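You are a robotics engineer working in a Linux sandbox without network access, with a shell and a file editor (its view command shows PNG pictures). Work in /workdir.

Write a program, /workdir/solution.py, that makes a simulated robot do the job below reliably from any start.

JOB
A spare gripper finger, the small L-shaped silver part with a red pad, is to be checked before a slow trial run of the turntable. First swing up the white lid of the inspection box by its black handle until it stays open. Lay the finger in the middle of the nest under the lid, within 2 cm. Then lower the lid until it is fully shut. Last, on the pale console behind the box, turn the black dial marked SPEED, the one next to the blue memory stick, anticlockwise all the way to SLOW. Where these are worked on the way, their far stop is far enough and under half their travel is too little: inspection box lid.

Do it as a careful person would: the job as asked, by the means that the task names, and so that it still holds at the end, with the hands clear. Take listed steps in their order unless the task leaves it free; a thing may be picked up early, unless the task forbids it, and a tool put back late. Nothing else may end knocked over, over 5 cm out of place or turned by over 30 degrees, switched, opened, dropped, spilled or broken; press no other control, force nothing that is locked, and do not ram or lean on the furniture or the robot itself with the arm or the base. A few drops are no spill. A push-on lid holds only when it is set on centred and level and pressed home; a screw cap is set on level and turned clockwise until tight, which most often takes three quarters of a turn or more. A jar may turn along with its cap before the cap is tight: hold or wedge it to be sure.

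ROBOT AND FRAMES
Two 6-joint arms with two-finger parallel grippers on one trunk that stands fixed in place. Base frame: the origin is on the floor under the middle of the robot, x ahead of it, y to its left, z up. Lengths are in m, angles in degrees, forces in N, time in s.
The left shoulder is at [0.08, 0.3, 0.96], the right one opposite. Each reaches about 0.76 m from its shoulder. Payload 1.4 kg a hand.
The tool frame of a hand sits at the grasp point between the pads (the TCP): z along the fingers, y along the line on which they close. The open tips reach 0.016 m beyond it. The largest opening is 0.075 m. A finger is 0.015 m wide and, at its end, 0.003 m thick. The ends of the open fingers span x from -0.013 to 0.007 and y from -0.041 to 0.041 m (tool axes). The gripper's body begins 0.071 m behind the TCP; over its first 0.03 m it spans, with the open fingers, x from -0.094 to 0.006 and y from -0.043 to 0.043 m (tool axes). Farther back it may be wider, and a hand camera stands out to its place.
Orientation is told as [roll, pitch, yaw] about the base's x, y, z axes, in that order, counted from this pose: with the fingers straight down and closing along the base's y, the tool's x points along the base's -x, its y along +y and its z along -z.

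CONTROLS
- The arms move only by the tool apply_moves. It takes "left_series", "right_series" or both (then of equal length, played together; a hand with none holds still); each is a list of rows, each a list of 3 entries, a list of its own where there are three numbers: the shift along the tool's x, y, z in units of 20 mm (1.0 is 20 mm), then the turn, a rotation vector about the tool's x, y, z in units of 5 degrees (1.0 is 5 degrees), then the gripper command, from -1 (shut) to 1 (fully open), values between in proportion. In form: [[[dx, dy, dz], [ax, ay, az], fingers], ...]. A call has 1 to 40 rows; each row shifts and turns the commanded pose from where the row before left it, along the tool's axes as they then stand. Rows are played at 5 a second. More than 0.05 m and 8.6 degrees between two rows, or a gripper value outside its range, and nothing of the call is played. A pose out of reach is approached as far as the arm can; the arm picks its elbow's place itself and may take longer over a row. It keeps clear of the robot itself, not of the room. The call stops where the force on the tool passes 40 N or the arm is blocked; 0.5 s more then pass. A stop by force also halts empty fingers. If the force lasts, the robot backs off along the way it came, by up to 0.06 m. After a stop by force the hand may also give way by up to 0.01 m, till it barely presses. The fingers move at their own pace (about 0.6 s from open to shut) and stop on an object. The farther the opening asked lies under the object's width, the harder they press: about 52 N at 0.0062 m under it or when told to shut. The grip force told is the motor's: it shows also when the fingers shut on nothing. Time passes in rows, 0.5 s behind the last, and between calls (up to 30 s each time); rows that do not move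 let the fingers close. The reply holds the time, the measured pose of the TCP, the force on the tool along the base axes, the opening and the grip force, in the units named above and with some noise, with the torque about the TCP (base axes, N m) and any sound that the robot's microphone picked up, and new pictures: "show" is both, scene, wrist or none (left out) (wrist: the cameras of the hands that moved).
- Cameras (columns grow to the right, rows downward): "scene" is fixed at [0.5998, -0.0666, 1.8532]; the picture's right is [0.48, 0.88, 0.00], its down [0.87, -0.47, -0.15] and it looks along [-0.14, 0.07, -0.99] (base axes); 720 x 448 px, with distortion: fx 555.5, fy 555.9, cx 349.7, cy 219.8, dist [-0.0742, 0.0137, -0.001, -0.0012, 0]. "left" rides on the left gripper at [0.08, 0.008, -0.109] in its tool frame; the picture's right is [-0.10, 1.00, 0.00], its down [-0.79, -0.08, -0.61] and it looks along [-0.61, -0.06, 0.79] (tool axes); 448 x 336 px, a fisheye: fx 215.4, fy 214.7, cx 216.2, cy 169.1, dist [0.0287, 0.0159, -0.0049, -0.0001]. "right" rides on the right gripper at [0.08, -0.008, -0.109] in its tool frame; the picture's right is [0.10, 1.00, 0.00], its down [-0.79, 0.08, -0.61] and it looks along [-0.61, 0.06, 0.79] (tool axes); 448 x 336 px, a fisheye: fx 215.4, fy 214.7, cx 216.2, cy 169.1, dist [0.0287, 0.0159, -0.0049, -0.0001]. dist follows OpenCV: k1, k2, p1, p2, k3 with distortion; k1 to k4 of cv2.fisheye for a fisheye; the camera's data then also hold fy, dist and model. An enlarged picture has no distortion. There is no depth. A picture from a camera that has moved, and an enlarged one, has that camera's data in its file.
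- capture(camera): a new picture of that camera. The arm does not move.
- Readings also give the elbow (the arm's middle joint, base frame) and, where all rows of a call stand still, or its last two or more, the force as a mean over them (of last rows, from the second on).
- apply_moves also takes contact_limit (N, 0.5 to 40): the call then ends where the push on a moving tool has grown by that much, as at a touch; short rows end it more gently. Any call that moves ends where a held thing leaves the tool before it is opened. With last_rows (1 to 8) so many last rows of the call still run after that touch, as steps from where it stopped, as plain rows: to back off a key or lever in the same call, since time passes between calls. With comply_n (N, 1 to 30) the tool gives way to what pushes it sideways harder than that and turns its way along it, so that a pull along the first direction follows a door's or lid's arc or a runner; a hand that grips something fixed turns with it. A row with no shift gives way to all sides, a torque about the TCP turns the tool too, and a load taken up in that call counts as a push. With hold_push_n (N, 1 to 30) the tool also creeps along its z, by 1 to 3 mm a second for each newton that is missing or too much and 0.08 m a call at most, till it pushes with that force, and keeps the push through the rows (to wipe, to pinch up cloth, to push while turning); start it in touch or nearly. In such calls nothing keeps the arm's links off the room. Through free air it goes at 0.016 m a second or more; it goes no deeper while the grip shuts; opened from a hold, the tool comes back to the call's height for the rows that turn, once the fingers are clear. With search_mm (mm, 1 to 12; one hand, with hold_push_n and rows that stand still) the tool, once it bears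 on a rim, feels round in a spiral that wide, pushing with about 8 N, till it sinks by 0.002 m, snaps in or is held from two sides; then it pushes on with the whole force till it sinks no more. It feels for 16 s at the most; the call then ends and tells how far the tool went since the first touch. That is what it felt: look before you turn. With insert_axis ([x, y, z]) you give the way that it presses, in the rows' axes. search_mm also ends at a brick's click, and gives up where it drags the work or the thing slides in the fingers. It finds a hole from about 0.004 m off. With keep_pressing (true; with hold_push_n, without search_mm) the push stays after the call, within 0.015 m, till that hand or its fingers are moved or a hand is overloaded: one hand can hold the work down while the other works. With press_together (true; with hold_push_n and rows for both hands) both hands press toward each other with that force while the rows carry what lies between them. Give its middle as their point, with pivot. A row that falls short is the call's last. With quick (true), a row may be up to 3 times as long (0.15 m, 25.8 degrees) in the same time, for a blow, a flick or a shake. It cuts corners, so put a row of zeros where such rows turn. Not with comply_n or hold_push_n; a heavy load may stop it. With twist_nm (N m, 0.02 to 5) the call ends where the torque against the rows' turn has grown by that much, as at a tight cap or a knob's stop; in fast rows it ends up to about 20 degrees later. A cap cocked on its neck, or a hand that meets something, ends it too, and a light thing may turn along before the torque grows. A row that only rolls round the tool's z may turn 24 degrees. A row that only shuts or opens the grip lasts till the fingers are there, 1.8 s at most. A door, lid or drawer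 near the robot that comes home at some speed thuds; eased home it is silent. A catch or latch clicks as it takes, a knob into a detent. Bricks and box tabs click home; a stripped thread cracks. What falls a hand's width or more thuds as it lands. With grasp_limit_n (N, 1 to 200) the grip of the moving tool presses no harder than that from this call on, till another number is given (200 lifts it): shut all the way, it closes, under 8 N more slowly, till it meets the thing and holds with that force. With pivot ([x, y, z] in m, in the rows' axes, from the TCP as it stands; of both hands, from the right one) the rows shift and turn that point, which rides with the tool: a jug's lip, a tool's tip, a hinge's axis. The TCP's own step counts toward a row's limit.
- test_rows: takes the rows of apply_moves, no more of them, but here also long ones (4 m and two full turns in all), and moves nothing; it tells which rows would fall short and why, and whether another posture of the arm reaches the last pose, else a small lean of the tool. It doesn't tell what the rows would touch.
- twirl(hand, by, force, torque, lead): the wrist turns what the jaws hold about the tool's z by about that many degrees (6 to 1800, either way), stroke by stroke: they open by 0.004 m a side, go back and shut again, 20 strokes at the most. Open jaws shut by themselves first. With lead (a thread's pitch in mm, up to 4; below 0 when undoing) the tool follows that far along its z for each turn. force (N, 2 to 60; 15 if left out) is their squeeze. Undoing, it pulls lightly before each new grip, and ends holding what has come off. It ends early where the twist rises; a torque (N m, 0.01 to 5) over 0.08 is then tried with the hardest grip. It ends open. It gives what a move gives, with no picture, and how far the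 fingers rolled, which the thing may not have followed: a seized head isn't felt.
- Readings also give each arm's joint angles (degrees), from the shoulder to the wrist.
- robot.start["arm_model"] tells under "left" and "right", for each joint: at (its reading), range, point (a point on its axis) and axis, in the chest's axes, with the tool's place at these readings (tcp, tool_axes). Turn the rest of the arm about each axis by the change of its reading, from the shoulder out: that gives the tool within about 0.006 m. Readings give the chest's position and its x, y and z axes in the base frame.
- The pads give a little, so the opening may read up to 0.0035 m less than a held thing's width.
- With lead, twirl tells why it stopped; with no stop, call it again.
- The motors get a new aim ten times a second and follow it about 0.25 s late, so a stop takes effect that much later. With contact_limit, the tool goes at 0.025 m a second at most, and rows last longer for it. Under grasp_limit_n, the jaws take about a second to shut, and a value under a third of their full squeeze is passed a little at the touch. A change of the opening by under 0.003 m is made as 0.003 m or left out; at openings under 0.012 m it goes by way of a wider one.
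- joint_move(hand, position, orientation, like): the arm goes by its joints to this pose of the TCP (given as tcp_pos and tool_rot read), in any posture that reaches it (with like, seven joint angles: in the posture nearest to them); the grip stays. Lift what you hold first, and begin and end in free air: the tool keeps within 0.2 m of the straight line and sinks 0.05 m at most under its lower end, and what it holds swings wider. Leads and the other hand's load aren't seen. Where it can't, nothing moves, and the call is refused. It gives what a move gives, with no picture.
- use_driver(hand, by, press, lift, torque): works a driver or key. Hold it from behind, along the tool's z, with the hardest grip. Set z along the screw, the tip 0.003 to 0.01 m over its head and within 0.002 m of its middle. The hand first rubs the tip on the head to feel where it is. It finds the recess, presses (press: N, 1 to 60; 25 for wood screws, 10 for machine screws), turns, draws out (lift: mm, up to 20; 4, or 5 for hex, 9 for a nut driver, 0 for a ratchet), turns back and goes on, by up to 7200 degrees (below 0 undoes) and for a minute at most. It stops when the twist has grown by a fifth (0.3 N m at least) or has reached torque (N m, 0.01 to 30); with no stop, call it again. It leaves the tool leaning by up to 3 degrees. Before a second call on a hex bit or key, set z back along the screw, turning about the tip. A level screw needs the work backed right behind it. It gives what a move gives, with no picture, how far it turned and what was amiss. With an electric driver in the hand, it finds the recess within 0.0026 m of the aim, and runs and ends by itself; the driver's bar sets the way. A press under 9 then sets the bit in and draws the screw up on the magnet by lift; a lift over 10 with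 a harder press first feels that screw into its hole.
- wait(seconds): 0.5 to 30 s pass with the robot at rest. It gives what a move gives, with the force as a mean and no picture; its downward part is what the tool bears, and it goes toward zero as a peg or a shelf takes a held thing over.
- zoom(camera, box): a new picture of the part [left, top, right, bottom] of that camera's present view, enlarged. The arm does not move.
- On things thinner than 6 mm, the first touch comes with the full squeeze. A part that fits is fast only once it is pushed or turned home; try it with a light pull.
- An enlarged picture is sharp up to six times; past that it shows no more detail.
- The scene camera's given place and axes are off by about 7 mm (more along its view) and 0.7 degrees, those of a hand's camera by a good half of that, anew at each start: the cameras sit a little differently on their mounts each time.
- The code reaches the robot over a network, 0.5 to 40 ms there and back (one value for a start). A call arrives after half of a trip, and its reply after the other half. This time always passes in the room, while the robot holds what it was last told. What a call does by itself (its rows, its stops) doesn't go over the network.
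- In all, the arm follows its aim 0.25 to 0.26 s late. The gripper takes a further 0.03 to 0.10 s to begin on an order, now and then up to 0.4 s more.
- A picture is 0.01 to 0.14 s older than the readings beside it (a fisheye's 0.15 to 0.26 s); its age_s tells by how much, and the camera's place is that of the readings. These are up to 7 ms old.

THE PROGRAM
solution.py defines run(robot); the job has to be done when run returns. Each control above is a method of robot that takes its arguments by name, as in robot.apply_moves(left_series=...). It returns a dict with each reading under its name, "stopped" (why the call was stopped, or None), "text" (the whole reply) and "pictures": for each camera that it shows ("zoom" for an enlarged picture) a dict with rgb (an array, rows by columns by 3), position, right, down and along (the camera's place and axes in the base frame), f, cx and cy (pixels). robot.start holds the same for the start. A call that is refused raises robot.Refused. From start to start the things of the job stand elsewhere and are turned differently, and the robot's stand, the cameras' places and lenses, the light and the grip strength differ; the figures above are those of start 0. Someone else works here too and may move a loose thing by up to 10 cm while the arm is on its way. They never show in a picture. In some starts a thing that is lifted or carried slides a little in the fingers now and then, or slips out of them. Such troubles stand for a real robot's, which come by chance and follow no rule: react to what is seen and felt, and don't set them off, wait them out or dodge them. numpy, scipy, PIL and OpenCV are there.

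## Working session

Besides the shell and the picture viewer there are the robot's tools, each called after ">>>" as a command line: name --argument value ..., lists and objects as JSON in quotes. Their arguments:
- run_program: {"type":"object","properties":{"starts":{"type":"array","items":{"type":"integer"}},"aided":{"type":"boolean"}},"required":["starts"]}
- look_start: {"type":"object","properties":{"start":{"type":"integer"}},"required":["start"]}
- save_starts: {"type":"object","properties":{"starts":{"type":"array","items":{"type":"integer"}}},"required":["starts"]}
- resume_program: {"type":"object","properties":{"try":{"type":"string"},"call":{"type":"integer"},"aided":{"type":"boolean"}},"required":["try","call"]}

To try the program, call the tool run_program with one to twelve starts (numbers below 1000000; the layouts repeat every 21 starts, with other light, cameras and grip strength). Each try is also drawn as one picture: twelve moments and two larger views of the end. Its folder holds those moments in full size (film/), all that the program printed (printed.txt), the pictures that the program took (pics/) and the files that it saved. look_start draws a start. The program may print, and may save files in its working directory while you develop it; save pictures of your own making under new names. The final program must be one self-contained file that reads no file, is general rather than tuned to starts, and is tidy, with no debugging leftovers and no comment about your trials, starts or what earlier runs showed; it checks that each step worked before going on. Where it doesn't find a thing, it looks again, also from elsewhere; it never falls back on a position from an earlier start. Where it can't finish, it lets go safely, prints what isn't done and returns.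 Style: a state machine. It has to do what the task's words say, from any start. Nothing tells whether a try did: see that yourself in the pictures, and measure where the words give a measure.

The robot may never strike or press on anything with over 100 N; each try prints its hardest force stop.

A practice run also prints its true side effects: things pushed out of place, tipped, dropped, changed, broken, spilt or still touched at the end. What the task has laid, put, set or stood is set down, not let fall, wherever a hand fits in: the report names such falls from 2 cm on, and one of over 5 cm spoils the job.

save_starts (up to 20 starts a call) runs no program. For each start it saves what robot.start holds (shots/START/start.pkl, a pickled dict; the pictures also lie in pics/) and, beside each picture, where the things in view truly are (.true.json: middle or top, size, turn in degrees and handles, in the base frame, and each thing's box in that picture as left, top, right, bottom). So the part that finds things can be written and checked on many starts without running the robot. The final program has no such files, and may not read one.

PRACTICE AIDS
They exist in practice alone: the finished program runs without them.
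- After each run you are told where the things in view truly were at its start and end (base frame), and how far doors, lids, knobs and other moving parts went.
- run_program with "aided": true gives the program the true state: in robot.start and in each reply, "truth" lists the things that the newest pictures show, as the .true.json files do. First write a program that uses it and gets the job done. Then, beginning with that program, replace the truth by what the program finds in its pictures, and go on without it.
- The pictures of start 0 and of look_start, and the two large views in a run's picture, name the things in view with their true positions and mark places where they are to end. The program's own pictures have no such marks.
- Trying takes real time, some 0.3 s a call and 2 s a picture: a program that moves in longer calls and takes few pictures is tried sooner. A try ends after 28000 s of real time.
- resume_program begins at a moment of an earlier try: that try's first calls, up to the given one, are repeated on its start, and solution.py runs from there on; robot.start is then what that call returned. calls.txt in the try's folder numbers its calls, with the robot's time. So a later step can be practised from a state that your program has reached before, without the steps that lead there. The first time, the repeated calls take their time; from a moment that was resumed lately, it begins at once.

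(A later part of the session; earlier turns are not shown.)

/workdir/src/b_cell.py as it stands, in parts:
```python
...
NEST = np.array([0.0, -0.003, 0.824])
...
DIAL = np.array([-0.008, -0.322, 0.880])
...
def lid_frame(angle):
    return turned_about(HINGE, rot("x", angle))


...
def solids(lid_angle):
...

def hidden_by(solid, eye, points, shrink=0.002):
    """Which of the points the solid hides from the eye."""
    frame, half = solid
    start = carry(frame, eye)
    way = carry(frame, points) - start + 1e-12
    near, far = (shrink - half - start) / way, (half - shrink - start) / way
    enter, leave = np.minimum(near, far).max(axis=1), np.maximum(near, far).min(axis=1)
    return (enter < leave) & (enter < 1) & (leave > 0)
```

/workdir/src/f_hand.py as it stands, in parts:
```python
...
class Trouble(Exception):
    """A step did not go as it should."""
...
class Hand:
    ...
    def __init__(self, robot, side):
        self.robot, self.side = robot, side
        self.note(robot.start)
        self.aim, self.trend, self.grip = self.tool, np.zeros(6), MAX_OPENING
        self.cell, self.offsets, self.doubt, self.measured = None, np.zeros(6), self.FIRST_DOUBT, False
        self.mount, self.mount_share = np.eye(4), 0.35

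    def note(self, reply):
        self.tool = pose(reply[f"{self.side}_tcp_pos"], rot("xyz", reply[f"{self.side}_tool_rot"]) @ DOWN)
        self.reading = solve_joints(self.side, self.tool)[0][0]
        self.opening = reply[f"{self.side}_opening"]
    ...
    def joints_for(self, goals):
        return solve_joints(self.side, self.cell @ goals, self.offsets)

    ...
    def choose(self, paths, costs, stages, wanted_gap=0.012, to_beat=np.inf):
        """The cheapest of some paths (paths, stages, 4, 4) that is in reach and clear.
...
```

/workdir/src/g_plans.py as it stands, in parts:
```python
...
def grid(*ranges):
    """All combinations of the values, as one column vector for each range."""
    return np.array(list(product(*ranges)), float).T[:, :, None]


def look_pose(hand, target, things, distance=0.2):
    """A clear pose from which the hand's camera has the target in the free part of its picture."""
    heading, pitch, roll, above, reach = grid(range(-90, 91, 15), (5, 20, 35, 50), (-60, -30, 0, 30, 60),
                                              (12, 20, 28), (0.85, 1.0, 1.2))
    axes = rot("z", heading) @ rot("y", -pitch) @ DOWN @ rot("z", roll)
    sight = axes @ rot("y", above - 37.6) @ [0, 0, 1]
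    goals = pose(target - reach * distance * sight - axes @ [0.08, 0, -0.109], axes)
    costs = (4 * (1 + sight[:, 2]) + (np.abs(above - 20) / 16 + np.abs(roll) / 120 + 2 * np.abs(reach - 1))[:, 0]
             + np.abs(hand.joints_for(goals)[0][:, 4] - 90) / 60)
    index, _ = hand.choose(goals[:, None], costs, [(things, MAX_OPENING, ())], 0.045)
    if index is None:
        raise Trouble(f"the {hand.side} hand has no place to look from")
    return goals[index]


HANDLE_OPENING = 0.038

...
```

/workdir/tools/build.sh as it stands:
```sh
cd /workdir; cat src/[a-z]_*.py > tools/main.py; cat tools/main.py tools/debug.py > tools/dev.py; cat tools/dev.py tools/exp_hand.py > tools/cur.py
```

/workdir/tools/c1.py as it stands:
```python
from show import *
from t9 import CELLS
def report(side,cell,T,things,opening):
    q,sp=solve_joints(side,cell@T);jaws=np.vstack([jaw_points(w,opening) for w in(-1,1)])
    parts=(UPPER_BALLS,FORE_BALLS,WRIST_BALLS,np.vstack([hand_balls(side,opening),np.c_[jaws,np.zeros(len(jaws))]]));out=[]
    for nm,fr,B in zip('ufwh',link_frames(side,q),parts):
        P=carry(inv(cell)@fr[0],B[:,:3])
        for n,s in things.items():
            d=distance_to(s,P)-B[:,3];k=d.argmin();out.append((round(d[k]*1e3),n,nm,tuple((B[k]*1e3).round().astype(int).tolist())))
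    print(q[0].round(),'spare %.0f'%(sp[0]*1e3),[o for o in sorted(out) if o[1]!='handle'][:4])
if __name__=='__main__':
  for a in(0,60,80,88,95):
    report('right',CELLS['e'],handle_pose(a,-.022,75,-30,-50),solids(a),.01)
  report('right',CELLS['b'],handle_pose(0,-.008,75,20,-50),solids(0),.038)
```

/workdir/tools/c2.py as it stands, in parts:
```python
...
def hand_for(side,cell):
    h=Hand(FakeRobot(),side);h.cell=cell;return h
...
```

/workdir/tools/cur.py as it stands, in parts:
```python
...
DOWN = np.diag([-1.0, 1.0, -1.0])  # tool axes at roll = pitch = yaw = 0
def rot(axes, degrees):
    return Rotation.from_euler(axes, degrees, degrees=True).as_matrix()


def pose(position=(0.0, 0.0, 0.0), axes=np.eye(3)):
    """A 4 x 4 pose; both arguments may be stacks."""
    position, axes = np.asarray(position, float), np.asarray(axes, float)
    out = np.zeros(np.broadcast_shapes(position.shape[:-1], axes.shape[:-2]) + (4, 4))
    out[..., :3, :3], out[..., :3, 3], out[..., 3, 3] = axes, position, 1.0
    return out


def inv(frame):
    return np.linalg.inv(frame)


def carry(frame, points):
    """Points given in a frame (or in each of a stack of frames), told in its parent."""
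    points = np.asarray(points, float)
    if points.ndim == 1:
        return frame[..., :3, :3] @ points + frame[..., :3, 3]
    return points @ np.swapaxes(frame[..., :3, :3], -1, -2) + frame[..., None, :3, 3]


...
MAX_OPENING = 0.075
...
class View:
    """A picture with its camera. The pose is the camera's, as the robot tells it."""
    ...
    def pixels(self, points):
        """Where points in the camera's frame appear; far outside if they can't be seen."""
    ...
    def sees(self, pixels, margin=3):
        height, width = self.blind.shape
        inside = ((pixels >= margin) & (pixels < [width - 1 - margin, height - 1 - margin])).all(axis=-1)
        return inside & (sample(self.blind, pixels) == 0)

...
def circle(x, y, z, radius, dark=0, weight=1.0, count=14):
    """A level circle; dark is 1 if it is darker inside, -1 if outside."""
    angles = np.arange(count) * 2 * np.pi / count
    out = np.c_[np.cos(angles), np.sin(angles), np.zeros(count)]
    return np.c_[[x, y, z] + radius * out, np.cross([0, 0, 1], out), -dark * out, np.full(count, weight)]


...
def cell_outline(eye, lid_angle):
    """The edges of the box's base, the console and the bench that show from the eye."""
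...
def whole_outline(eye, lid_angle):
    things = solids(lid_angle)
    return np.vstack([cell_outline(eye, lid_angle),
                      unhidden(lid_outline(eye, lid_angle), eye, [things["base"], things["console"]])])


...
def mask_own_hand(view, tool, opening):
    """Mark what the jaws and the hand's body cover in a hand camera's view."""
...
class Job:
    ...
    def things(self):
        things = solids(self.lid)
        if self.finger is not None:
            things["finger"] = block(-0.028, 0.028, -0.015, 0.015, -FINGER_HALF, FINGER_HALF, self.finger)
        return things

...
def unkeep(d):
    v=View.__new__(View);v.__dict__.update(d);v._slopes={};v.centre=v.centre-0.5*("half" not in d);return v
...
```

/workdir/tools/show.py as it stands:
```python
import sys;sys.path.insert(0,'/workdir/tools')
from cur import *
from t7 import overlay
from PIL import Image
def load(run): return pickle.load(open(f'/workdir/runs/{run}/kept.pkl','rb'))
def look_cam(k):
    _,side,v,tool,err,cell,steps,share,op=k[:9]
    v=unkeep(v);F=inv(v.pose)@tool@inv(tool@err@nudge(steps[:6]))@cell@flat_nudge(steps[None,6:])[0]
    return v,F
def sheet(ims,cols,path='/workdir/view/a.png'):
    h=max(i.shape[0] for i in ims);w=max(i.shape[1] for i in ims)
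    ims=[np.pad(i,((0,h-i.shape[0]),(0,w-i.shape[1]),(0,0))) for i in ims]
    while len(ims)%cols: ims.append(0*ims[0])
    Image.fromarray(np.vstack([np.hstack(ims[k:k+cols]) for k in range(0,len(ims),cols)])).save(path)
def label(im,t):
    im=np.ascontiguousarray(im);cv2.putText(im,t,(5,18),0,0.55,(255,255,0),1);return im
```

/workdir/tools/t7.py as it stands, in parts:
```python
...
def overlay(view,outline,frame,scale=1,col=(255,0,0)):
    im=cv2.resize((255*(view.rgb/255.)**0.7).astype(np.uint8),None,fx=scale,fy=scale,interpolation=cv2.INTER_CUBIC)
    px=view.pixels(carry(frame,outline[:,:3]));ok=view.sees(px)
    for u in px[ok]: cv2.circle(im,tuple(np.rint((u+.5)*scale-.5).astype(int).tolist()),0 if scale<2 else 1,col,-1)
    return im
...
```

```bash
cd /workdir && for s in 200 217 212 206; do echo == $s; cut -c1-230 runs/015_start$s/log.txt; done
```

```text
== 200
SURVEY 0.0 0.0
  scene share 0.54
OPEN_LID 0.0 0.0
   look right moved [ 13.2 -20.8 -11.1] dq [-0.8  0.3  0.7  2.5 -1.1 -2.2] share 0.56 mount 0.74
   lid 0.0 share 0.38
  plan right 1.5949154203780282 [ 1.0e-02  6.5e+01 -1.0e+01 -7.5e+01]
   look right moved [ 0.2  0.8 -0.5] dq [-0.7  0.4  0.6  2.4 -1.3 -2.2] share 0.48 mount 0.74
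   at handle t 32.4 at [  9.5  40.4 916.4] hd 0 pitch 63 aim-tool [-2.  2.  7.] F [5.9, 4.5, -0.3] T [-0.02, 0.02, -0.03] open 0.038 gf 0.1 []
   handle t 35.1 at [  8.2  40.  913.3] hd 0 pitch 63 aim-tool [-0.  2. 10.] F [0.1, -0.9, -0.4] T [0.1, -0.14, -0.12] open 0.0097 gf 19.9 []
   swung 82.1 t 40.7 at [   4.5 -133.   949.2] hd 1 pitch 18 aim-tool [  5.  -9. -10.] F [0.0, 2.2, 2.0] T [-0.01, 0.06, 0.03] open 0.0097 gf 19.6 []
   swung 87.4 t 43.8 at [   4.1 -143.3  942.7] hd 3 pitch 14 aim-tool [  5. -11. -13.] F [-0.9, 1.8, 2.8] T [0.01, 0.06, 0.05] open 0.0097 gf 19.9 []
   swung 93.8 t 47.0 at [   3.7 -154.5  933.6] hd 5 pitch 11 aim-tool [  5. -10. -13.] F [-3.1, 0.6, 3.4] T [-0.05, 0.2, -0.11] open 0.0097 gf 20.0 []
   let go t 48.8 at [   3.5 -155.   934.6] hd 4 pitch 10 aim-tool [ 1. -1. -1.] F [3.3, 1.1, -2.3] T [0.01, -0.06, 0.06] open 0.0377 gf 0.0 []
   back t 50.8 at [ -12.7 -206.4  949.6] hd -1 pitch 14 aim-tool [-1. -1.  4.] F [2.7, 0.5, -2.1] T [0.04, -0.04, -0.02] open 0.0377 gf 0.0 []
   look right moved [-0.9  0.1  0.4] dq [-0.8  0.4  0.5  2.5 -1.5 -2.2] share 0.45 mount 0.74
   lid 94.6 share 0.49
FIND_FINGER 8.6 59.7
   tile [0.06 0.2  0.8 ] share 0.41 [ 47.6 196.7 808.1] yaw 0 up 1
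TAKE_FINGER 8.6 68.0
   look left moved [ 5.6 -2.6 -5.6] dq [-0.1  0.2  0.4  1.5 -0.9  0.3] share 0.45 mount 0.73
   look left moved [-0.3 -2.6 -0.2] dq [ 0.2  0.2  0.4  2.1 -1.   1.1] share 0.40 mount 0.73
   close share 0.42 [ 47.  197.2 809. ] yaw 0 up 1
  plan left 1.7671987767080686 (0.03, 0.052, 'hd 0 pitch 35', 'hd -70 pitch 35')
   look left moved [0. 0. 0.] dq [ 0.2  0.2  0.4  2.1 -1.   1.1] share 0.26 mount 0.73
   close share 0.39 [ 46.7 197.2 808.4] yaw 1 up 1
   at finger t 100.9 at [ 18.9 197.3 818.7] hd 1 pitch 35 aim-tool [ 1. -1. -5.] F [4.9, -1.0, 0.7] T [0.05, 0.13, 0.01] open 0.052 gf 0.0 []
   gripped t 103.9 at [ 20.7 196.7 819.1] hd 1 pitch 35 aim-tool [-1. -1. -5.] F [1.9, -0.1, 0.3] T [-0.03, -0.01, 0.0] open 0.0293 gf 30.9 []
LAY_FINGER 103.9 68.0
   lifted t 105.1 at [ 18.1 196.  830.8] hd 1 pitch 35 aim-tool [ 2. -1.  9.] F [1.2, 0.4, -3.5] T [0.01, -0.01, -0.04] open 0.0293 gf 30.4 []
   carried t 109.0 at [ -8.5  27.1 863. ] hd -70 pitch 36 aim-tool [-2. -2. -6.] F [-11.2, 3.5, -2.2] T [0.02, -0.07, 0.01] open 0.0293 gf 30.2 []
   look left moved [3.7 1.  1.1] dq [-0.1  0.2 -0.1  2.5 -0.8  0.6] share 0.32 mount 0.73
   down t 115.5 at [ -7.7  25.8 844.4] hd -70 pitch 36 aim-tool [ -3.   1. -12.] F [-0.8, 0.6, 2.0] T [0.09, 0.02, 0.02] open 0.0293 gf 30.7 []
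FIND_FINGER 118.6 68.0
   tile [0.  0.  0.8] share 0.43 [  2.9   2.8 831.8] yaw -70 up 1
SHUT_LID 123.0 68.0
   look right moved [ 0.  -0.6  0.1] dq [-0.8  0.4  0.5  2.5 -1.4 -2.1] share 0.46 mount 0.74
   lid 94.7 share 0.54
  plan right 1.5949154203780267 [ 1.0e-02  6.5e+01 -1.0e+01 -7.5e+01]
   look right moved [6.6 1.1 1. ] dq [-0.4  1.  -0.8  3.2 -0.9 -1. ] share 0.38 mount 0.74
   at handle t 153.6 at [  10.5 -156.6  934.8] hd -1 pitch 14 aim-tool [ 1.  1. -4.] F [-3.2, -0.9, 1.2] T [-0.01, -0.04, 0.06] open 0.0377 gf 0.2 []
   handle t 156.3 at [  10.9 -155.8  936.1] hd -0 pitch 14 aim-tool [ 1.  1. -6.] F [-3.0, -0.8, 0.9] T [0.03, 0.0, 0.06] open 0.01 gf 21.0 []
   swung 9.0 t 161.9 at [  9.4  23.6 935.6] hd -0 pitch 61 aim-tool [-0.  3. -9.] F [-5.6, -5.5, -0.4] T [-0.05, 0.0, -0.01] open 0.01 gf 21.7 []
   swung 2.2 t 165.0 at [  9.3  34.8 924.1] hd -0 pitch 62 aim-tool [-0.  2. -9.] F [-7.6, -6.2, -0.3] T [0.07, -0.05, -0.04] open 0.01 gf 21.1 []
   swung -2.3 t 168.2 at [  8.8  41.4 916. ] hd -0 pitch 64 aim-tool [  0.   4. -12.] F [-6.5, -7.0, 1.7] T [0.13, -0.01, 0.11] open 0.01 gf 21.0 []
   let go t 170.0 at [  8.7  41.6 919.5] hd -0 pitch 64 aim-tool [-1.  1. -3.] F [-5.0, -4.5, -1.2] T [0.05, -0.05, 0.02] open 0.038 gf 0.0 []
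   back t 172.0 at [-10.6  30.1 971.6] hd 0 pitch 63 aim-tool [-3.  1.  5.] F [5.4, 5.8, 0.9] T [-0.05, 0.03, -0.01] open 0.038 gf 0.0 []
   look right moved [-0.2 -0.9 -1. ] dq [-0.3  1.  -0.6  3.3 -0.7 -1.1] share 0.39 mount 0.76
   lid 0.0 share 0.41
TURN_DIAL 123.0 177.4
   look right moved [-1.   1.6 -0.3] dq [-0.3  0.9 -0.6  3.4 -1.1 -1.1] share 0.45 mount 0.76
   dial 50.8 share 0.35
  plan right 0.5438960115092516 [50.81362317 25.         30.         10.          0.        ]
   look right moved [-1.1 -1.3  1. ] dq [-0.4  0.8 -0.6  3.7 -1.  -1.1] share 0.46 mount 0.76
   at dial t 201.6 at [  -9.3 -318.4  887.4] hd -91 pitch 25 aim-tool [-1. -1. -8.] F [-0.7, -0.8, 0.8] T [0.01, 0.04, -0.01] open 0.0283 gf 0.1 []
   gripped t 204.0 at [  -8.9 -318.5  885.9] hd -90 pitch 25 aim-tool [-2. -1. -7.] F [-1.1, -0.3, 0.9] T [0.03, 0.27, -0.04] open 0.012 gf 15.7 []
   turned t 209.1 at [ -11.4 -320.1  887.2] hd -36 pitch 31 aim-tool [-0.  3.  8.] F [1.5, 0.5, -2.4] T [0.03, -0.08, -0.5] open 0.01 gf 16.5 ['heard: click']
   look right moved [ 0.9  1.3 -0.4] dq [-0.4  0.9 -0.6  3.5 -1.2 -1.2] share 0.43 mount 0.76
   dial -0.8 share 0.39
CLEAR 123.0 216.8
== 217
SURVEY 0.0 0.0
  scene share 0.54
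OPEN_LID 0.0 0.0
   look right moved [ -4.7 -12.8 -13.8] dq [-0.1  0.3  0.9  2.3 -1.4 -5. ] share 0.53 mount 0.75
   lid 0.0 share 0.50
  plan right 1.986535544168778 [  0.  65. -20. -75.]
   look right moved [ 2.9 -1.  -0.2] dq [-0.6  0.3  0.8  2.5 -2.1 -5.9] share 0.41 mount 0.75
   at handle t 29.6 at [-1.000e-01  3.900e+01  9.147e+02] hd -0 pitch 59 aim-tool [-1.  1.  8.] F [5.0, 4.1, 0.1] T [0.01, 0.06, 0.02] open 0.038 gf 0.1 []
   handle t 32.5 at [ -0.   40.1 916. ] hd 0 pitch 59 aim-tool [-1. -0.  6.] F [4.1, 3.5, 0.1] T [0.06, -0.04, -0.01] open 0.0097 gf 35.1 []
   swung 82.7 t 38.0 at [  -2.  -134.7  949.2] hd 0 pitch 18 aim-tool [  1.  -7. -11.] F [2.1, 2.1, 1.8] T [0.0, 0.05, -0.01] open 0.0099 gf 18.1 []
   swung 88.7 t 41.1 at [  -2.5 -146.2  941.8] hd 1 pitch 14 aim-tool [  2.  -8. -12.] F [0.7, 1.8, 1.6] T [-0.04, 0.09, -0.03] open 0.0099 gf 17.4 []
   swung 93.8 t 44.2 at [  -2.4 -155.2  934.1] hd 2 pitch 11 aim-tool [  2.  -9. -14.] F [0.6, 1.8, 1.7] T [0.06, -0.02, 0.07] open 0.0099 gf 17.8 []
   let go t 46.1 at [  -2.3 -155.5  935.4] hd 2 pitch 11 aim-tool [ 1. -1. -1.] F [0.4, 0.6, -0.2] T [0.0, 0.01, 0.06] open 0.0379 gf 0.1 []
   back t 48.0 at [ -21.9 -207.4  952.4] hd 0 pitch 14 aim-tool [-1. -1.  4.] F [5.2, 1.6, -3.8] T [0.01, -0.05, 0.02] open 0.0379 gf 0.1 []
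   look right moved [-0.9  1.5 -0. ] dq [-0.7  0.2  0.9  2.4 -2.5 -5.9] share 0.43 mount 0.75
   lid 93.8 share 0.45
FIND_FINGER 7.3 59.8
   tile [0.06 0.2  0.8 ] share 0.44 [-1.000e-01  1.901e+02  8.081e+02] yaw 0 up 1
TAKE_FINGER 7.3 68.0
   look left moved [-8.1 -4.6  6.5] dq [ 0.3 -0.2 -0.3 -1.7  0.4 -1.7] share 0.40 mount 0.61
   look left moved [-0.2  0.6 -0.2] dq [ 0.2 -0.1 -0.3 -1.8  0.3 -1.9] share 0.42 mount 0.69
   close share 0.47 [-7.000e-01  1.893e+02  8.084e+02] yaw 0 up 1
  plan left 3.8420020228154277 (0.03, 0.052, 'hd 0 pitch 49', 'hd -60 pitch 49')
   look left moved [-0.7 -0.6  0.1] dq [ 0.2 -0.3 -0.  -1.9  0.2 -1.7] share 0.35 mount 0.69
   close share 0.40 [ -1.  189.1 807.7] yaw 0 up 1
   at finger t 97.0 at [-30.1 188.8 818.2] hd 0 pitch 49 aim-tool [1. 1. 6.] F [4.3, -1.4, -1.7] T [-0.02, 0.03, -0.01] open 0.052 gf 0.1 []
   gripped t 100.0 at [-29.8 188.7 820.5] hd -0 pitch 50 aim-tool [1. 1. 4.] F [1.8, -0.6, 0.8] T [-0.04, -0.06, 0.04] open 0.0291 gf 26.4 []
LAY_FINGER 100.0 68.0
   lifted t 101.3 at [-32.  189.4 844.2] hd -0 pitch 49 aim-tool [3. 1. 9.] F [2.0, -1.4, -1.6] T [-0.03, -0.01, -0.02] open 0.0291 gf 26.5 []
   carried t 105.0 at [-13.9  25.1 863.1] hd -60 pitch 49 aim-tool [-2. -2. -6.] F [-9.4, 2.1, -0.3] T [0.02, -0.03, 0.06] open 0.0291 gf 26.9 []
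   look left moved [-1.   1.  -0.1] dq [ 0.1  0.  -0.6 -1.6  0.2 -1.9] share 0.29 mount 0.69
   down t 109.9 at [-12.9  19.9 844.9] hd -61 pitch 50 aim-tool [ -5.   0. -12.] F [-0.3, 0.4, 2.0] T [0.1, 0.11, 0.08] open 0.0291 gf 26.7 []
FIND_FINGER 113.0 68.0
   tile [0.  0.  0.8] share 0.42 [  4.5  -7.2 831.8] yaw -60 up 1
SHUT_LID 117.9 68.0
   look right moved [ 0.2 -0.2 -0. ] dq [-0.7  0.2  0.9  2.3 -2.4 -5.9] share 0.38 mount 0.75
   lid 93.7 share 0.47
  plan right 1.8360343722137906 [ 1.0e-02  6.5e+01 -2.0e+01 -7.5e+01]
   look right moved [6.6 1.2 3. ] dq [-0.4  0.5 -0.5  3.4 -2.2 -5.5] share 0.42 mount 0.75
   at handle t 148.8 at [   9.8 -153.8  936.1] hd -1 pitch 14 aim-tool [ 1. -1. -5.] F [-1.3, -0.3, 1.0] T [0.0, 0.02, -0.02] open 0.0389 gf 0.1 []
   handle t 152.2 at [  10.1 -153.8  937.8] hd 0 pitch 14 aim-tool [ 1. -1. -7.] F [-3.2, 0.1, 0.3] T [0.03, -0.09, -0.11] open 0.0099 gf 17.8 []
   swung 9.4 t 157.7 at [  9.3  24.5 937.9] hd 0 pitch 56 aim-tool [ -0.   2. -12.] F [-9.2, -7.4, -0.7] T [0.03, -0.09, 0.0] open 0.0099 gf 18.0 []
   swung 3.2 t 160.8 at [  8.8  35.3 928. ] hd 0 pitch 58 aim-tool [  0.   2. -13.] F [-8.8, -6.4, 0.5] T [0.07, -0.07, 0.0] open 0.0099 gf 17.1 []
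   swung -1.6 t 164.0 at [  9.3  43.2 919.3] hd 0 pitch 60 aim-tool [ -1.   2. -16.] F [-10.5, -8.5, 1.2] T [0.19, 0.0, 0.09] open 0.0099 gf 18.1 ['heard: thud']
   let go t 165.8 at [  7.8  44.  921.6] hd 0 pitch 60 aim-tool [ 0.  1. -2.] F [4.0, 2.1, 0.3] T [-0.01, 0.01, 0.03] open 0.0379 gf 0.0 []
   back t 167.7 at [-13.8  19.5 971.6] hd 0 pitch 59 aim-tool [-0. -2.  6.] F [4.3, 5.5, -0.1] T [-0.05, 0.01, -0.03] open 0.0379 gf 0.1 []
   look right moved [ 0.5 -1.3 -4.7] dq [-0.5  0.7 -0.1  3.3 -2.  -5.4] share 0.50 mount 0.75
   lid 0.1 share 0.51
TURN_DIAL 117.9 171.4
   look right moved [-0.2  1.8  0.4] dq [-0.4  0.6 -0.1  3.3 -2.1 -5.1] share 0.38 mount 0.75
   dial 47.7 share 0.31
  plan right 2.6047698430002795 [37.72803243 30.         35.         20.          0.        ]
   look right moved [-1.6 -1.1  0.2] dq [-0.6  0.7 -0.2  3.7 -2.2 -4.9] share 0.45 mount 0.75
   at dial t 196.0 at [ -11.8 -317.1  889.6] hd -78 pitch 30 aim-tool [-1.  2. -6.] F [-7.8, -1.1, -1.5] T [0.0, -0.06, -0.02] open 0.0269 gf 0.0 []
   gripped t 197.9 at [ -10.5 -316.5  890.2] hd -78 pitch 30 aim-tool [-2.  2. -7.] F [-7.8, -3.0, -0.3] T [-0.04, 0.08, -0.05] open 0.013 gf 14.4 []
   turned t 202.5 at [ -13.3 -318.4  892. ] hd -38 pitch 35 aim-tool [1. 2. 3.] F [13.0, 5.0, 3.1] T [0.28, 0.34, -0.84] open 0.0095 gf 35.1 ['heard: click']
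   look right moved [1.1 1.5 1.1] dq [-0.4  0.7 -0.4  3.4 -2.2 -5.1] share 0.35 mount 0.75
   dial -1.4 share 0.32
CLEAR 117.9 212.0
== 212
SURVEY 0.0 0.0
  scene share 0.57
OPEN_LID 0.0 0.0
   look left moved [ -2.6 -10.   11.6] dq [ 0.3 -0.5 -0.7 -1.4  1.1  0.2] share 0.47 mount 0.44
   lid 0.1 share 0.36
  plan left 2.4149448657058996 [-2.0e-02  8.5e+01  0.0e+00 -9.5e+01]
   look left moved [-3.   3.8  0.4] dq [ 0.3 -1.   0.6 -2.6  1.1  0.5] share 0.33 mount 0.44
   at handle t 28.3 at [-20.5  38.5 919.1] hd -0 pitch 85 aim-tool [0. 1. 6.] F [4.3, -2.7, -1.6] T [0.0, 0.04, 0.0] open 0.0378 gf 0.1 []
   handle t 31.1 at [-20.7  40.6 919.1] hd 0 pitch 85 aim-tool [ 0. -1.  6.] F [3.0, -1.2, 0.4] T [0.11, 0.0, 0.19] open 0.0097 gf 20.5 []
   swung 81.2 t 36.6 at [ -20.5 -135.   956.7] hd 8 pitch 4 aim-tool [ -1.  -7. -14.] F [-3.4, 2.8, 3.5] T [0.06, 0.26, 0.14] open 0.0101 gf 21.0 []
   swung 88.7 t 39.8 at [ -20.1 -150.2  947.1] hd 166 pitch -3 aim-tool [ -1.  -3. -14.] F [1.4, -0.4, 1.2] T [0.05, 0.26, 0.15] open 0.0101 gf 21.3 []
   swung 92.6 t 42.9 at [ -20.  -157.7  941.3] hd 172 pitch -7 aim-tool [ -2.  -6. -18.] F [-6.3, 7.0, 4.0] T [-0.08, 0.3, -0.14] open 0.0101 gf 21.4 []
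   let go t 44.8 at [ -20.  -157.9  942.3] hd 174 pitch -7 aim-tool [-1. -1. -1.] F [-3.5, 3.7, 1.9] T [0.02, 0.03, 0.06] open 0.0378 gf 0.1 []
   back t 46.8 at [ -39.3 -208.3  935.3] hd 178 pitch -3 aim-tool [-2. -1. -7.] F [-4.7, 6.5, 1.8] T [0.0, 0.0, -0.05] open 0.0378 gf 0.0 []
   look left moved [-0.1 -1.8 -2.6] dq [ 0.2 -0.6  0.5 -2.8  0.7  0.4] share 0.46 mount 0.66
   lid 94.8 share 0.35
FIND_FINGER 61.8 7.4
   tile [0.06 0.2  0.8 ] share 0.50 [ 80.9 215.6 808. ] yaw 0 up 1
TAKE_FINGER 67.8 7.4
   look left moved [-0.4  1.6 -0. ] dq [ 0.  -0.5  0.4 -2.8  0.8  0.6] share 0.50 mount 0.73
   close share 0.37 [ 81.4 216.  808.1] yaw -1 up 1
  plan left 3.6666982221555866 (0.03, 0.052, 'hd -1 pitch 46', 'hd -60 pitch 46')
   look left moved [-0.7 -2.7 -1.7] dq [ 0.1 -0.4  0.3 -2.6  0.3  0.8] share 0.37 mount 0.73
   close share 0.45 [ 80.4 217.1 808.7] yaw 0 up 1
   at finger t 91.1 at [ 51.1 217.1 818.9] hd 0 pitch 46 aim-tool [-2.  2. -7.] F [-9.5, -0.8, 1.6] T [0.03, -0.1, -0.08] open 0.0515 gf 0.1 []
   gripped t 94.0 at [ 51.  218.  817.3] hd 0 pitch 46 aim-tool [-2.  2. -5.] F [-4.9, -0.2, 1.3] T [0.06, -0.02, -0.03] open 0.0293 gf 26.6 []
LAY_FINGER 94.0 7.4
   lifted t 95.1 at [ 47.  218.2 821.7] hd 0 pitch 45 aim-tool [ 2.  3. 10.] F [0.4, 0.0, -3.2] T [0.03, -0.02, -0.03] open 0.0293 gf 26.1 []
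   carried t 99.5 at [-13.8  22.6 863.8] hd -60 pitch 46 aim-tool [-2. -2. -6.] F [-8.3, 1.5, -1.3] T [0.06, -0.04, 0.06] open 0.0293 gf 27.0 []
   look left moved [-2.9 -1.5 -0.8] dq [ 0.4 -0.2  0.1 -2.4  0.6  0.7] share 0.33 mount 0.73
   down t 104.9 at [-11.6  23.9 840.9] hd -60 pitch 46 aim-tool [ -4.   1. -12.] F [-0.2, -0.2, 1.5] T [0.02, 0.07, 0.05] open 0.0293 gf 26.8 []
FIND_FINGER 108.0 7.4
   tile [0.  0.  0.8] share 0.47 [ 6.000e+00 -2.000e-01  8.319e+02] yaw -61 up 1
SHUT_LID 112.9 7.4
   look left moved [2.9 1.1 1.3] dq [ 0.3 -0.2  0.1 -3.1  1.   0.5] share 0.48 mount 0.73
   lid 95.0 share 0.46
  plan left 2.5859080772733414 [-2.0e-02  8.5e+01  0.0e+00 -9.5e+01]
   look left moved [-0.4  1.4 -3.1] dq [ 0.3 -0.   0.3 -3.2  0.8  0.2] share 0.27 mount 0.73
   at handle t 144.0 at [ -19.9 -157.7  935. ] hd 177 pitch -5 aim-tool [1. 1. 7.] F [5.0, -5.4, -2.1] T [0.07, 0.04, 0.02] open 0.0378 gf 0.1 []
   handle t 146.9 at [ -20.  -156.9  936.2] hd 177 pitch -4 aim-tool [1. 0. 6.] F [3.9, -4.3, -0.4] T [-0.05, 0.18, 0.1] open 0.0097 gf 16.1 []
   swung 8.6 t 152.5 at [-19.8  23.  933.5] hd -0 pitch 80 aim-tool [-0.  3.  7.] F [6.0, -2.5, -2.0] T [0.09, 0.0, 0.1] open 0.0097 gf 15.5 []
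   swung 2.4 t 155.7 at [-20.   32.9 923.1] hd -0 pitch 85 aim-tool [ -1.   4. -10.] F [3.8, -1.8, 1.0] T [0.1, 0.15, 0.11] open 0.0097 gf 16.4 []
   swung -2.8 t 158.8 at [-19.8  40.4 914. ] hd -1 pitch 84 aim-tool [ -2.   5. -11.] F [3.0, -2.4, 1.4] T [0.13, 0.23, 0.28] open 0.0097 gf 15.7 []
   let go t 160.7 at [-19.4  41.4 914.4] hd -0 pitch 84 aim-tool [-0.  1. -0.] F [2.6, -1.8, -1.6] T [0.04, 0.03, 0.05] open 0.0378 gf 0.0 []
   back t 162.9 at [-42.2  39.  979.2] hd 0 pitch 86 aim-tool [-2. -0.  4.] F [3.0, -0.5, -0.9] T [-0.08, -0.07, -0.03] open 0.0378 gf 0.0 []
   look left moved [ 0.2 -1.6  2.2] dq [ 0.3 -0.1  0.1 -3.2  0.6  0.5] share 0.40 mount 0.73
   lid 0.0 share 0.48
TURN_DIAL 169.0 7.4
   look right moved [-0.5 -6.4 -1.5] dq [-0.3 -0.   0.2  0.9  1.   1.2] share 0.31 mount 0.47
   dial 51.9 share 0.35
  plan right 6.22087103587435 [41.853016 25.       35.       20.        5.      ]
   look right moved [-0.6 -0.2  0.4] dq [-0.5  0.   0.   0.8  0.9  1. ] share 0.37 mount 0.47
   at dial t 209.4 at [ -10.  -317.9  889.3] hd -82 pitch 25 aim-tool [-1. -1. -6.] F [2.6, 0.5, 2.3] T [0.07, 0.0, 0.0] open 0.0285 gf 0.1 []
   gripped t 211.4 at [  -9.7 -318.   887.8] hd -82 pitch 25 aim-tool [-1. -1. -5.] F [-4.3, -0.5, 0.7] T [-0.11, 0.18, -0.1] open 0.0148 gf 16.5 []
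   turned t 216.0 at [ -12.6 -319.6  889.7] hd -36 pitch 36 aim-tool [0. 3. 6.] F [8.3, 1.9, 1.3] T [0.05, 0.18, -0.41] open 0.0109 gf 15.5 ['heard: click']
   look right moved [-0.7  0.8 -0.3] dq [-0.3 -0.   0.1  1.   0.9  1.1] share 0.28 mount 0.59
   dial -2.7 share 0.29
CLEAR 178.0 227.4
== 206
SURVEY 0.0 0.0
  scene share 0.55
OPEN_LID 0.0 0.0
   look left moved [ -3.7   3.7 -14.8] dq [-0.3  1.4  1.5 -0.1 -1.   1.4] share 0.28 mount 0.75
   lid 0.0 share 0.32
  plan left 3.0008230688449213 [-1.0e-02  8.5e+01  0.0e+00 -9.5e+01]
   look left moved [0. 0. 0.] dq [-0.3  1.4  1.5 -0.1 -1.   1.4] share 0.21 mount 0.75
   at handle t 39.6 at [-10.1  39.9 918.1] hd 0 pitch 85 aim-tool [ 1.  1. -2.] F [-2.4, -0.5, 2.2] T [-0.04, 0.07, -0.01] open 0.0381 gf 0.0 []
   handle t 42.3 at [ -9.3  42.5 918.6] hd 1 pitch 85 aim-tool [ 3. -2. -3.] F [-2.1, -0.7, 2.1] T [-0.03, 0.01, -0.17] open 0.0101 gf 21.4 []
   swung 85.6 t 47.8 at [  -7.2 -137.6  941.8] hd -12 pitch 3 aim-tool [ 1. -5.  3.] F [-2.0, 4.3, 0.4] T [-0.14, -0.03, -0.2] open 0.0098 gf 19.2 []
   swung 90.8 t 50.9 at [  -7.1 -146.8  935. ] hd -176 pitch -4 aim-tool [ 2. -7.  1.] F [-2.8, 4.2, 1.1] T [-0.15, 0.04, -0.13] open 0.0098 gf 19.5 []
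   swung 96.2 t 54.0 at [  -7.1 -155.8  927.2] hd -177 pitch -9 aim-tool [ 3. -8. -1.] F [-3.1, 3.9, 0.8] T [0.05, -0.07, -0.1] open 0.0098 gf 18.4 []
   let go t 55.9 at [  -7.1 -155.9  928.8] hd -179 pitch -10 aim-tool [ 0. -1. -2.] F [-0.9, 1.0, 0.9] T [-0.06, 0.06, 0.09] open 0.0378 gf 0.0 []
   back t 58.0 at [ -31.  -211.5  933.8] hd 168 pitch -5 aim-tool [ 0. -1. -5.] F [-3.3, 1.9, 2.5] T [0.02, -0.02, -0.06] open 0.0378 gf 0.0 []
   look left moved [0. 0. 0.] dq [-0.3  1.4  1.5 -0.1 -1.   1.4] share 0.25 mount 0.75
   lid 70.1 share 0.17
TROUBLE the lid is not in view
OPEN_LID 78.9 10.7
   look left moved [0. 0. 0.] dq [-0.3  1.4  1.5 -0.1 -1.   1.4] share 0.24 mount 0.75
   lid 70.5 share 0.18
TROUBLE the lid is not in view
OPEN_LID 89.2 10.7
   look left moved [0. 0. 0.] dq [-0.3  1.4  1.5 -0.1 -1.   1.4] share 0.26 mount 0.75
   lid 70.8 share 0.17
TROUBLE the lid is not in view
OPEN_LID 100.3 10.7
   look left moved [0. 0. 0.] dq [-0.3  1.4  1.5 -0.1 -1.   1.4] share 0.25 mount 0.75
   lid 70.4 share 0.18
TROUBLE the lid is not in view
OPEN_LID 112.1 10.7
   look left moved [0. 0. 0.] dq [-0.3  1.4  1.5 -0.1 -1.   1.4] share 0.24 mount 0.75
   lid 43.4 share 0.17
TROUBLE the lid is not in view
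```

```bash
cd /workdir && cat tools/t7.py | head -20; cat > tools/looks.py <<'EOF'
from show import *
run=sys.argv[1];sel=[int(a) for a in sys.argv[2].split(',')] if len(sys.argv)>2 else range(99)
lids=[float(a) for a in sys.argv[3].split(',')] if len(sys.argv)>3 else None
ims=[];n=-1
for k in load(run):
    if k[0]=='look':
        n+=1
        if n not in sel: continue
        v=unkeep(k[2]);F=k[9];lid=lids[len(ims)] if lids else 0
        ims.append(label(overlay(v,whole_outline(inv(F)[:3,3],lid),F,2),'%d %s %.2f'%(n,k[1],k[7])))
sheet(ims,2)
EOF
cd tools; OMP_NUM_THREADS=1 python3 looks.py 015_start206 0,1,2,3 0,0,93,93
```

```text
import sys;sys.path.insert(0,'/workdir/tools')
from cur import *
import time
from PIL import Image
def overlay(view,outline,frame,scale=1,col=(255,0,0)):
    im=cv2.resize((255*(view.rgb/255.)**0.7).astype(np.uint8),None,fx=scale,fy=scale,interpolation=cv2.INTER_CUBIC)
    px=view.pixels(carry(frame,outline[:,:3]));ok=view.sees(px)
    for u in px[ok]: cv2.circle(im,tuple(np.rint((u+.5)*scale-.5).astype(int).tolist()),0 if scale<2 else 1,col,-1)
    return im
if __name__=='__main__':
  cell=pose([0.59,0.066,0]);res={}
  for s in (4,8):
    out=pickle.load(open(f'/workdir/runs/009_start{s}/out.pkl','rb'));ims=[];res[s]=[]
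    for o in out:
        v=View(o['w']);T=read_pose(o['r'],o['side']);mask_own_hand(v,T,0.075)
        t=time.time()
        fo=lambda X: inv(v.pose)@T@inv(nudge(X))@inv(T)@cell
        x,share,cov=fit_outline(v,lambda eye:cell_outline(eye,0),fo,[.008]*3+[.05]*3)
        F=fo(x[None])[0]
        Tt=T@nudge(x)
```

View /workdir/view/a.png

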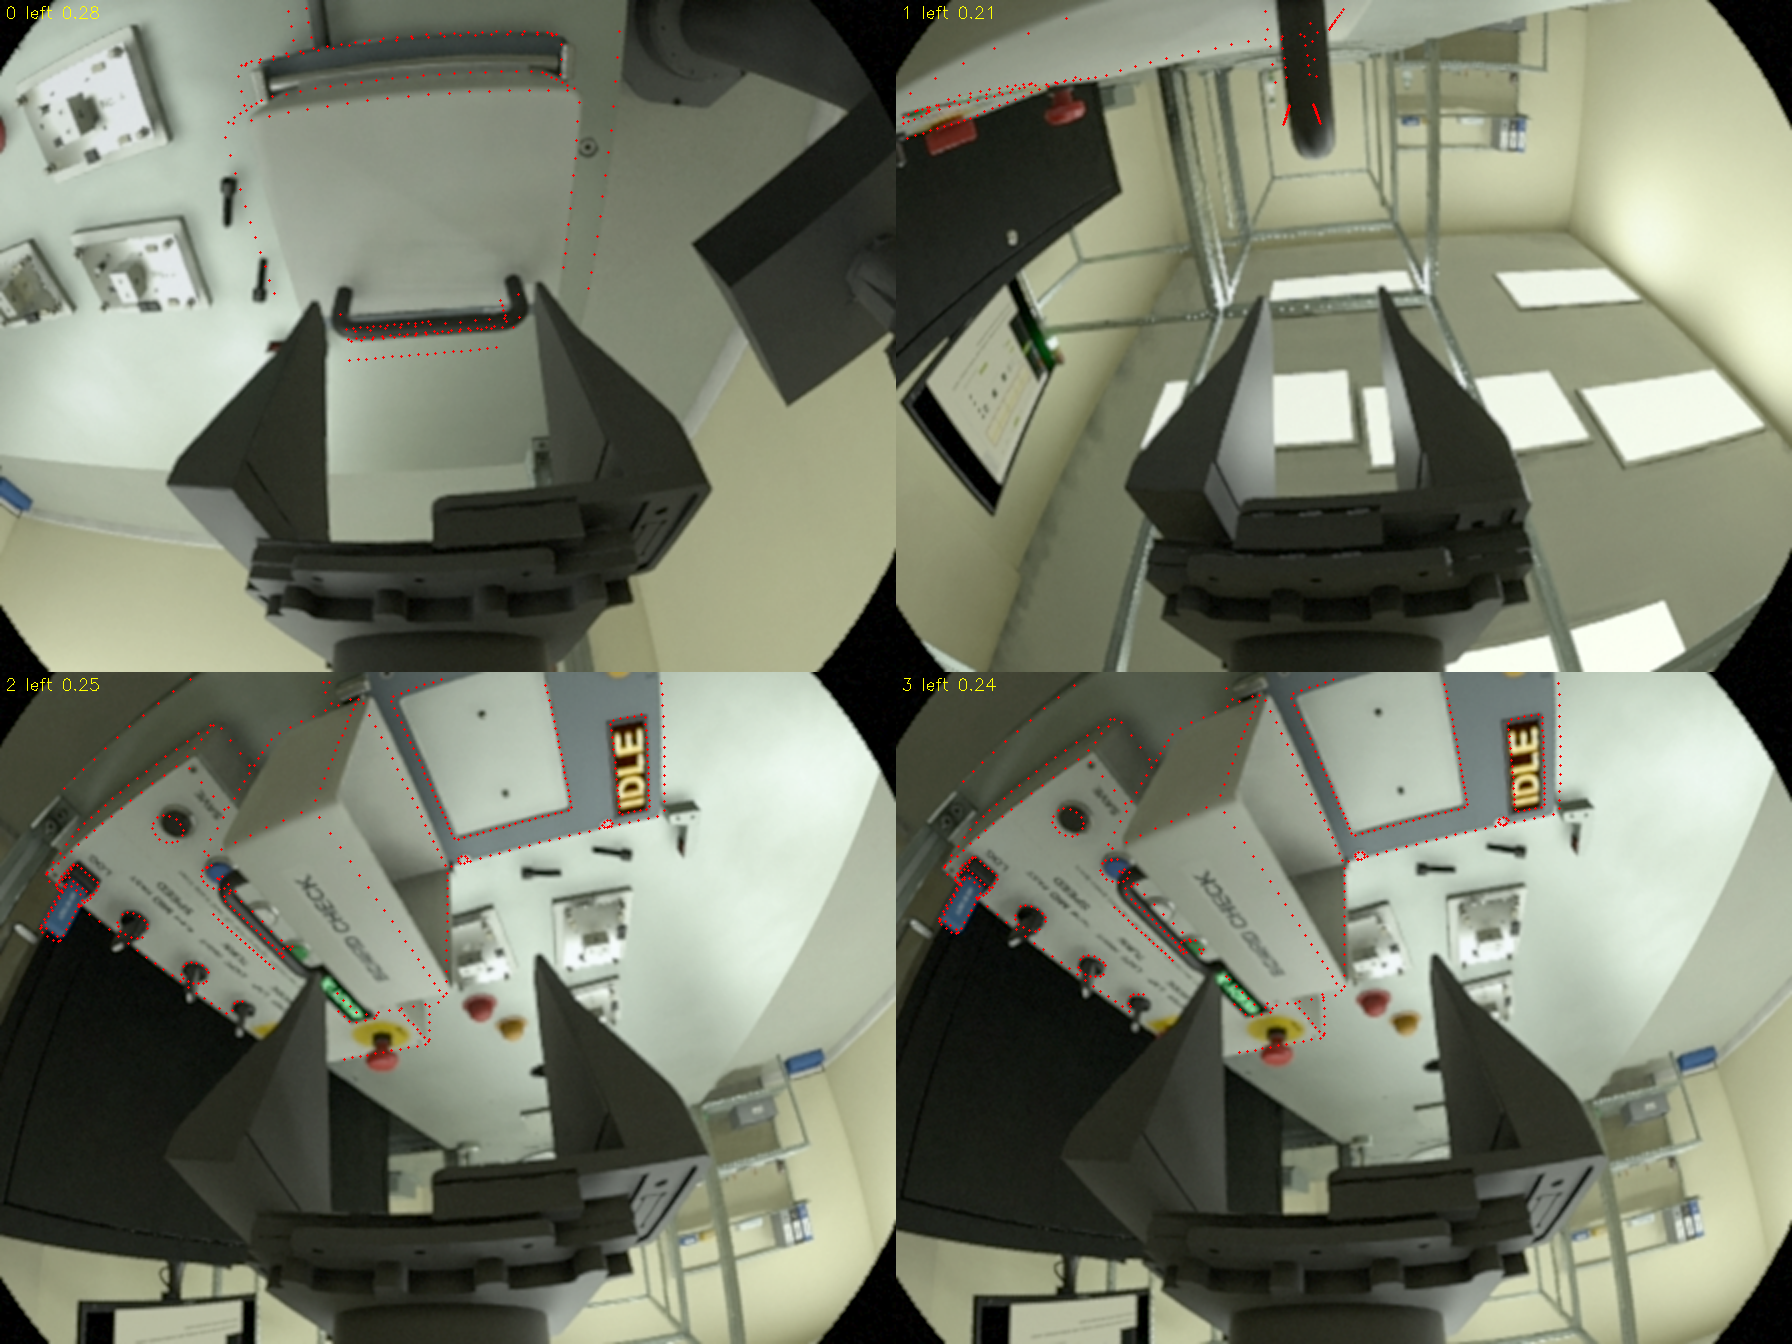

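```bash
cd /workdir && python3 - <<'EOF'
p='src/b_cell.py';s=open(p).read()
a=s.index('def hidden_by(')
s=s[:a]+'''def hidden_by(solid, eye, points, shrink=0.002):
    """Which of the points the solid hides from the eye (or from each of a stack of eyes)."""
    frame, half = solid
    start = carry(frame, eye)[..., None, :]
    way = carry(frame, points) - start + 1e-12
    near, far = (shrink - half - start) / way, (half - shrink - start) / way
    enter, leave = np.minimum(near, far).max(axis=-1), np.maximum(near, far).min(axis=-1)
    return (enter < leave) & (enter < 1) & (leave > 0)


'''
open(p,'w').write(s)

p='src/g_plans.py';s=open(p).read()
a=s.index('def look_pose(');b=s.index('HANDLE_OPENING = ')
s=s[:a]+'''def look_pose(hand, target, things, distance, tried=()):
    """A clear pose from which the hand's camera has the target in the free part of its picture,
    and much of the cell beside it. It lies away from the poses that were tried in vain."""
    heading, pitch, roll, above, reach = grid(range(-90, 91, 15), (5, 20, 35, 50, 65), (-60, -30, 0, 30, 60),
                                              (10, 18, 26), (0.85, 1.0, 1.2))
    axes = rot("z", heading) @ rot("y", -pitch) @ DOWN @ rot("z", roll)
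    sight = axes @ hand.camera_in_tool[:3, :3] @ rot("x", above) @ [0, 0, 1]
    eyes = target - reach * distance * sight
    goals = pose(eyes - axes @ hand.camera_in_tool[:3, 3], axes)
    marks = cell_outline(np.array([0.0, 0.0, 2.0]), 0.0)[::5, :3]
    seen = hand.field.sees(hand.field.pixels(carry(inv(goals @ hand.camera_in_tool), marks)), 12)
    seen &= ~hidden_by(things["lid"], eyes, marks)
    costs = (4 * (1 + sight[:, 2]) + 4 * (1 - seen.mean(axis=1)) + np.abs(hand.joints_for(goals)[0][:, 4] - 90) / 90
             + (np.abs(above - 18) / 24 + np.abs(roll) / 200 + 2 * np.abs(reach - 1))[:, 0])
    for goal in tried:
        costs += 3 * np.exp(-((goals - goal)[:, :3, 3] ** 2).sum(axis=1) / 0.06**2)
    index, _ = hand.choose(goals[:, None], costs, [(things, MAX_OPENING, ())], 0.045)
    if index is None:
        raise Trouble(f"the {hand.side} hand has no place to look from")
    return goals[index]


'''+s[b:]
open(p,'w').write(s)

p='src/f_hand.py';s=open(p).read()
s=s.replace('''        self.mount, self.mount_share = np.eye(4), 0.35
''','''        self.mount, self.mount_share = np.eye(4), 0.35
        self.field = View(robot.start["pictures"][side])
        self.camera_in_tool = inv(self.tool) @ self.field.pose
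        mask_own_hand(self.field, self.tool, MAX_OPENING)
''')
open(p,'w').write(s)
EOF
sh tools/build.sh; cat > tools/lp.py <<'EOF'
from c2 import *
ims=[]
for n,side in (('a','right'),('b','left'),('e','left'),('e','right'),('f','left'),('f','right')):
    h=hand_for(side,CELLS[n])
    for lid,target,dist in ((0,carry(lid_frame(0),[0,0,.855]),.24),(95,carry(lid_frame(95),[0,0,.855])*[1,.6,1],.24),(95,NEST+[0.03,0.13,-0.01],.22),(0,DIAL,.2)):
        im=np.zeros((336,448,3),np.uint8);im[h.field.blind>0]=70
        t=time.time()
        try:
            g=look_pose(h,target,solids(lid),dist);F=inv(g@h.camera_in_tool);o=whole_outline(inv(F)[:3,3],lid)
            px=h.field.pixels(carry(F,o[:,:3]))
            for u in px[h.field.sees(px)]: cv2.circle(im,tuple(np.rint(u).astype(int).tolist()),1,(255,255,255),-1)
            cv2.circle(im,tuple(np.rint(h.field.pixels(carry(F,target))).astype(int).tolist()),4,(255,0,0),-1)
            label(im,'%s %s %s %.1fs'%(n,side,(inv(F)[:3,3]*1000).round(),time.time()-t))
        except Trouble: pass
        ims.append(im)
sheet(ims,4)
EOF
cd tools; OMP_NUM_THREADS=1 python3 lp.py
```

```text
(no output)
```

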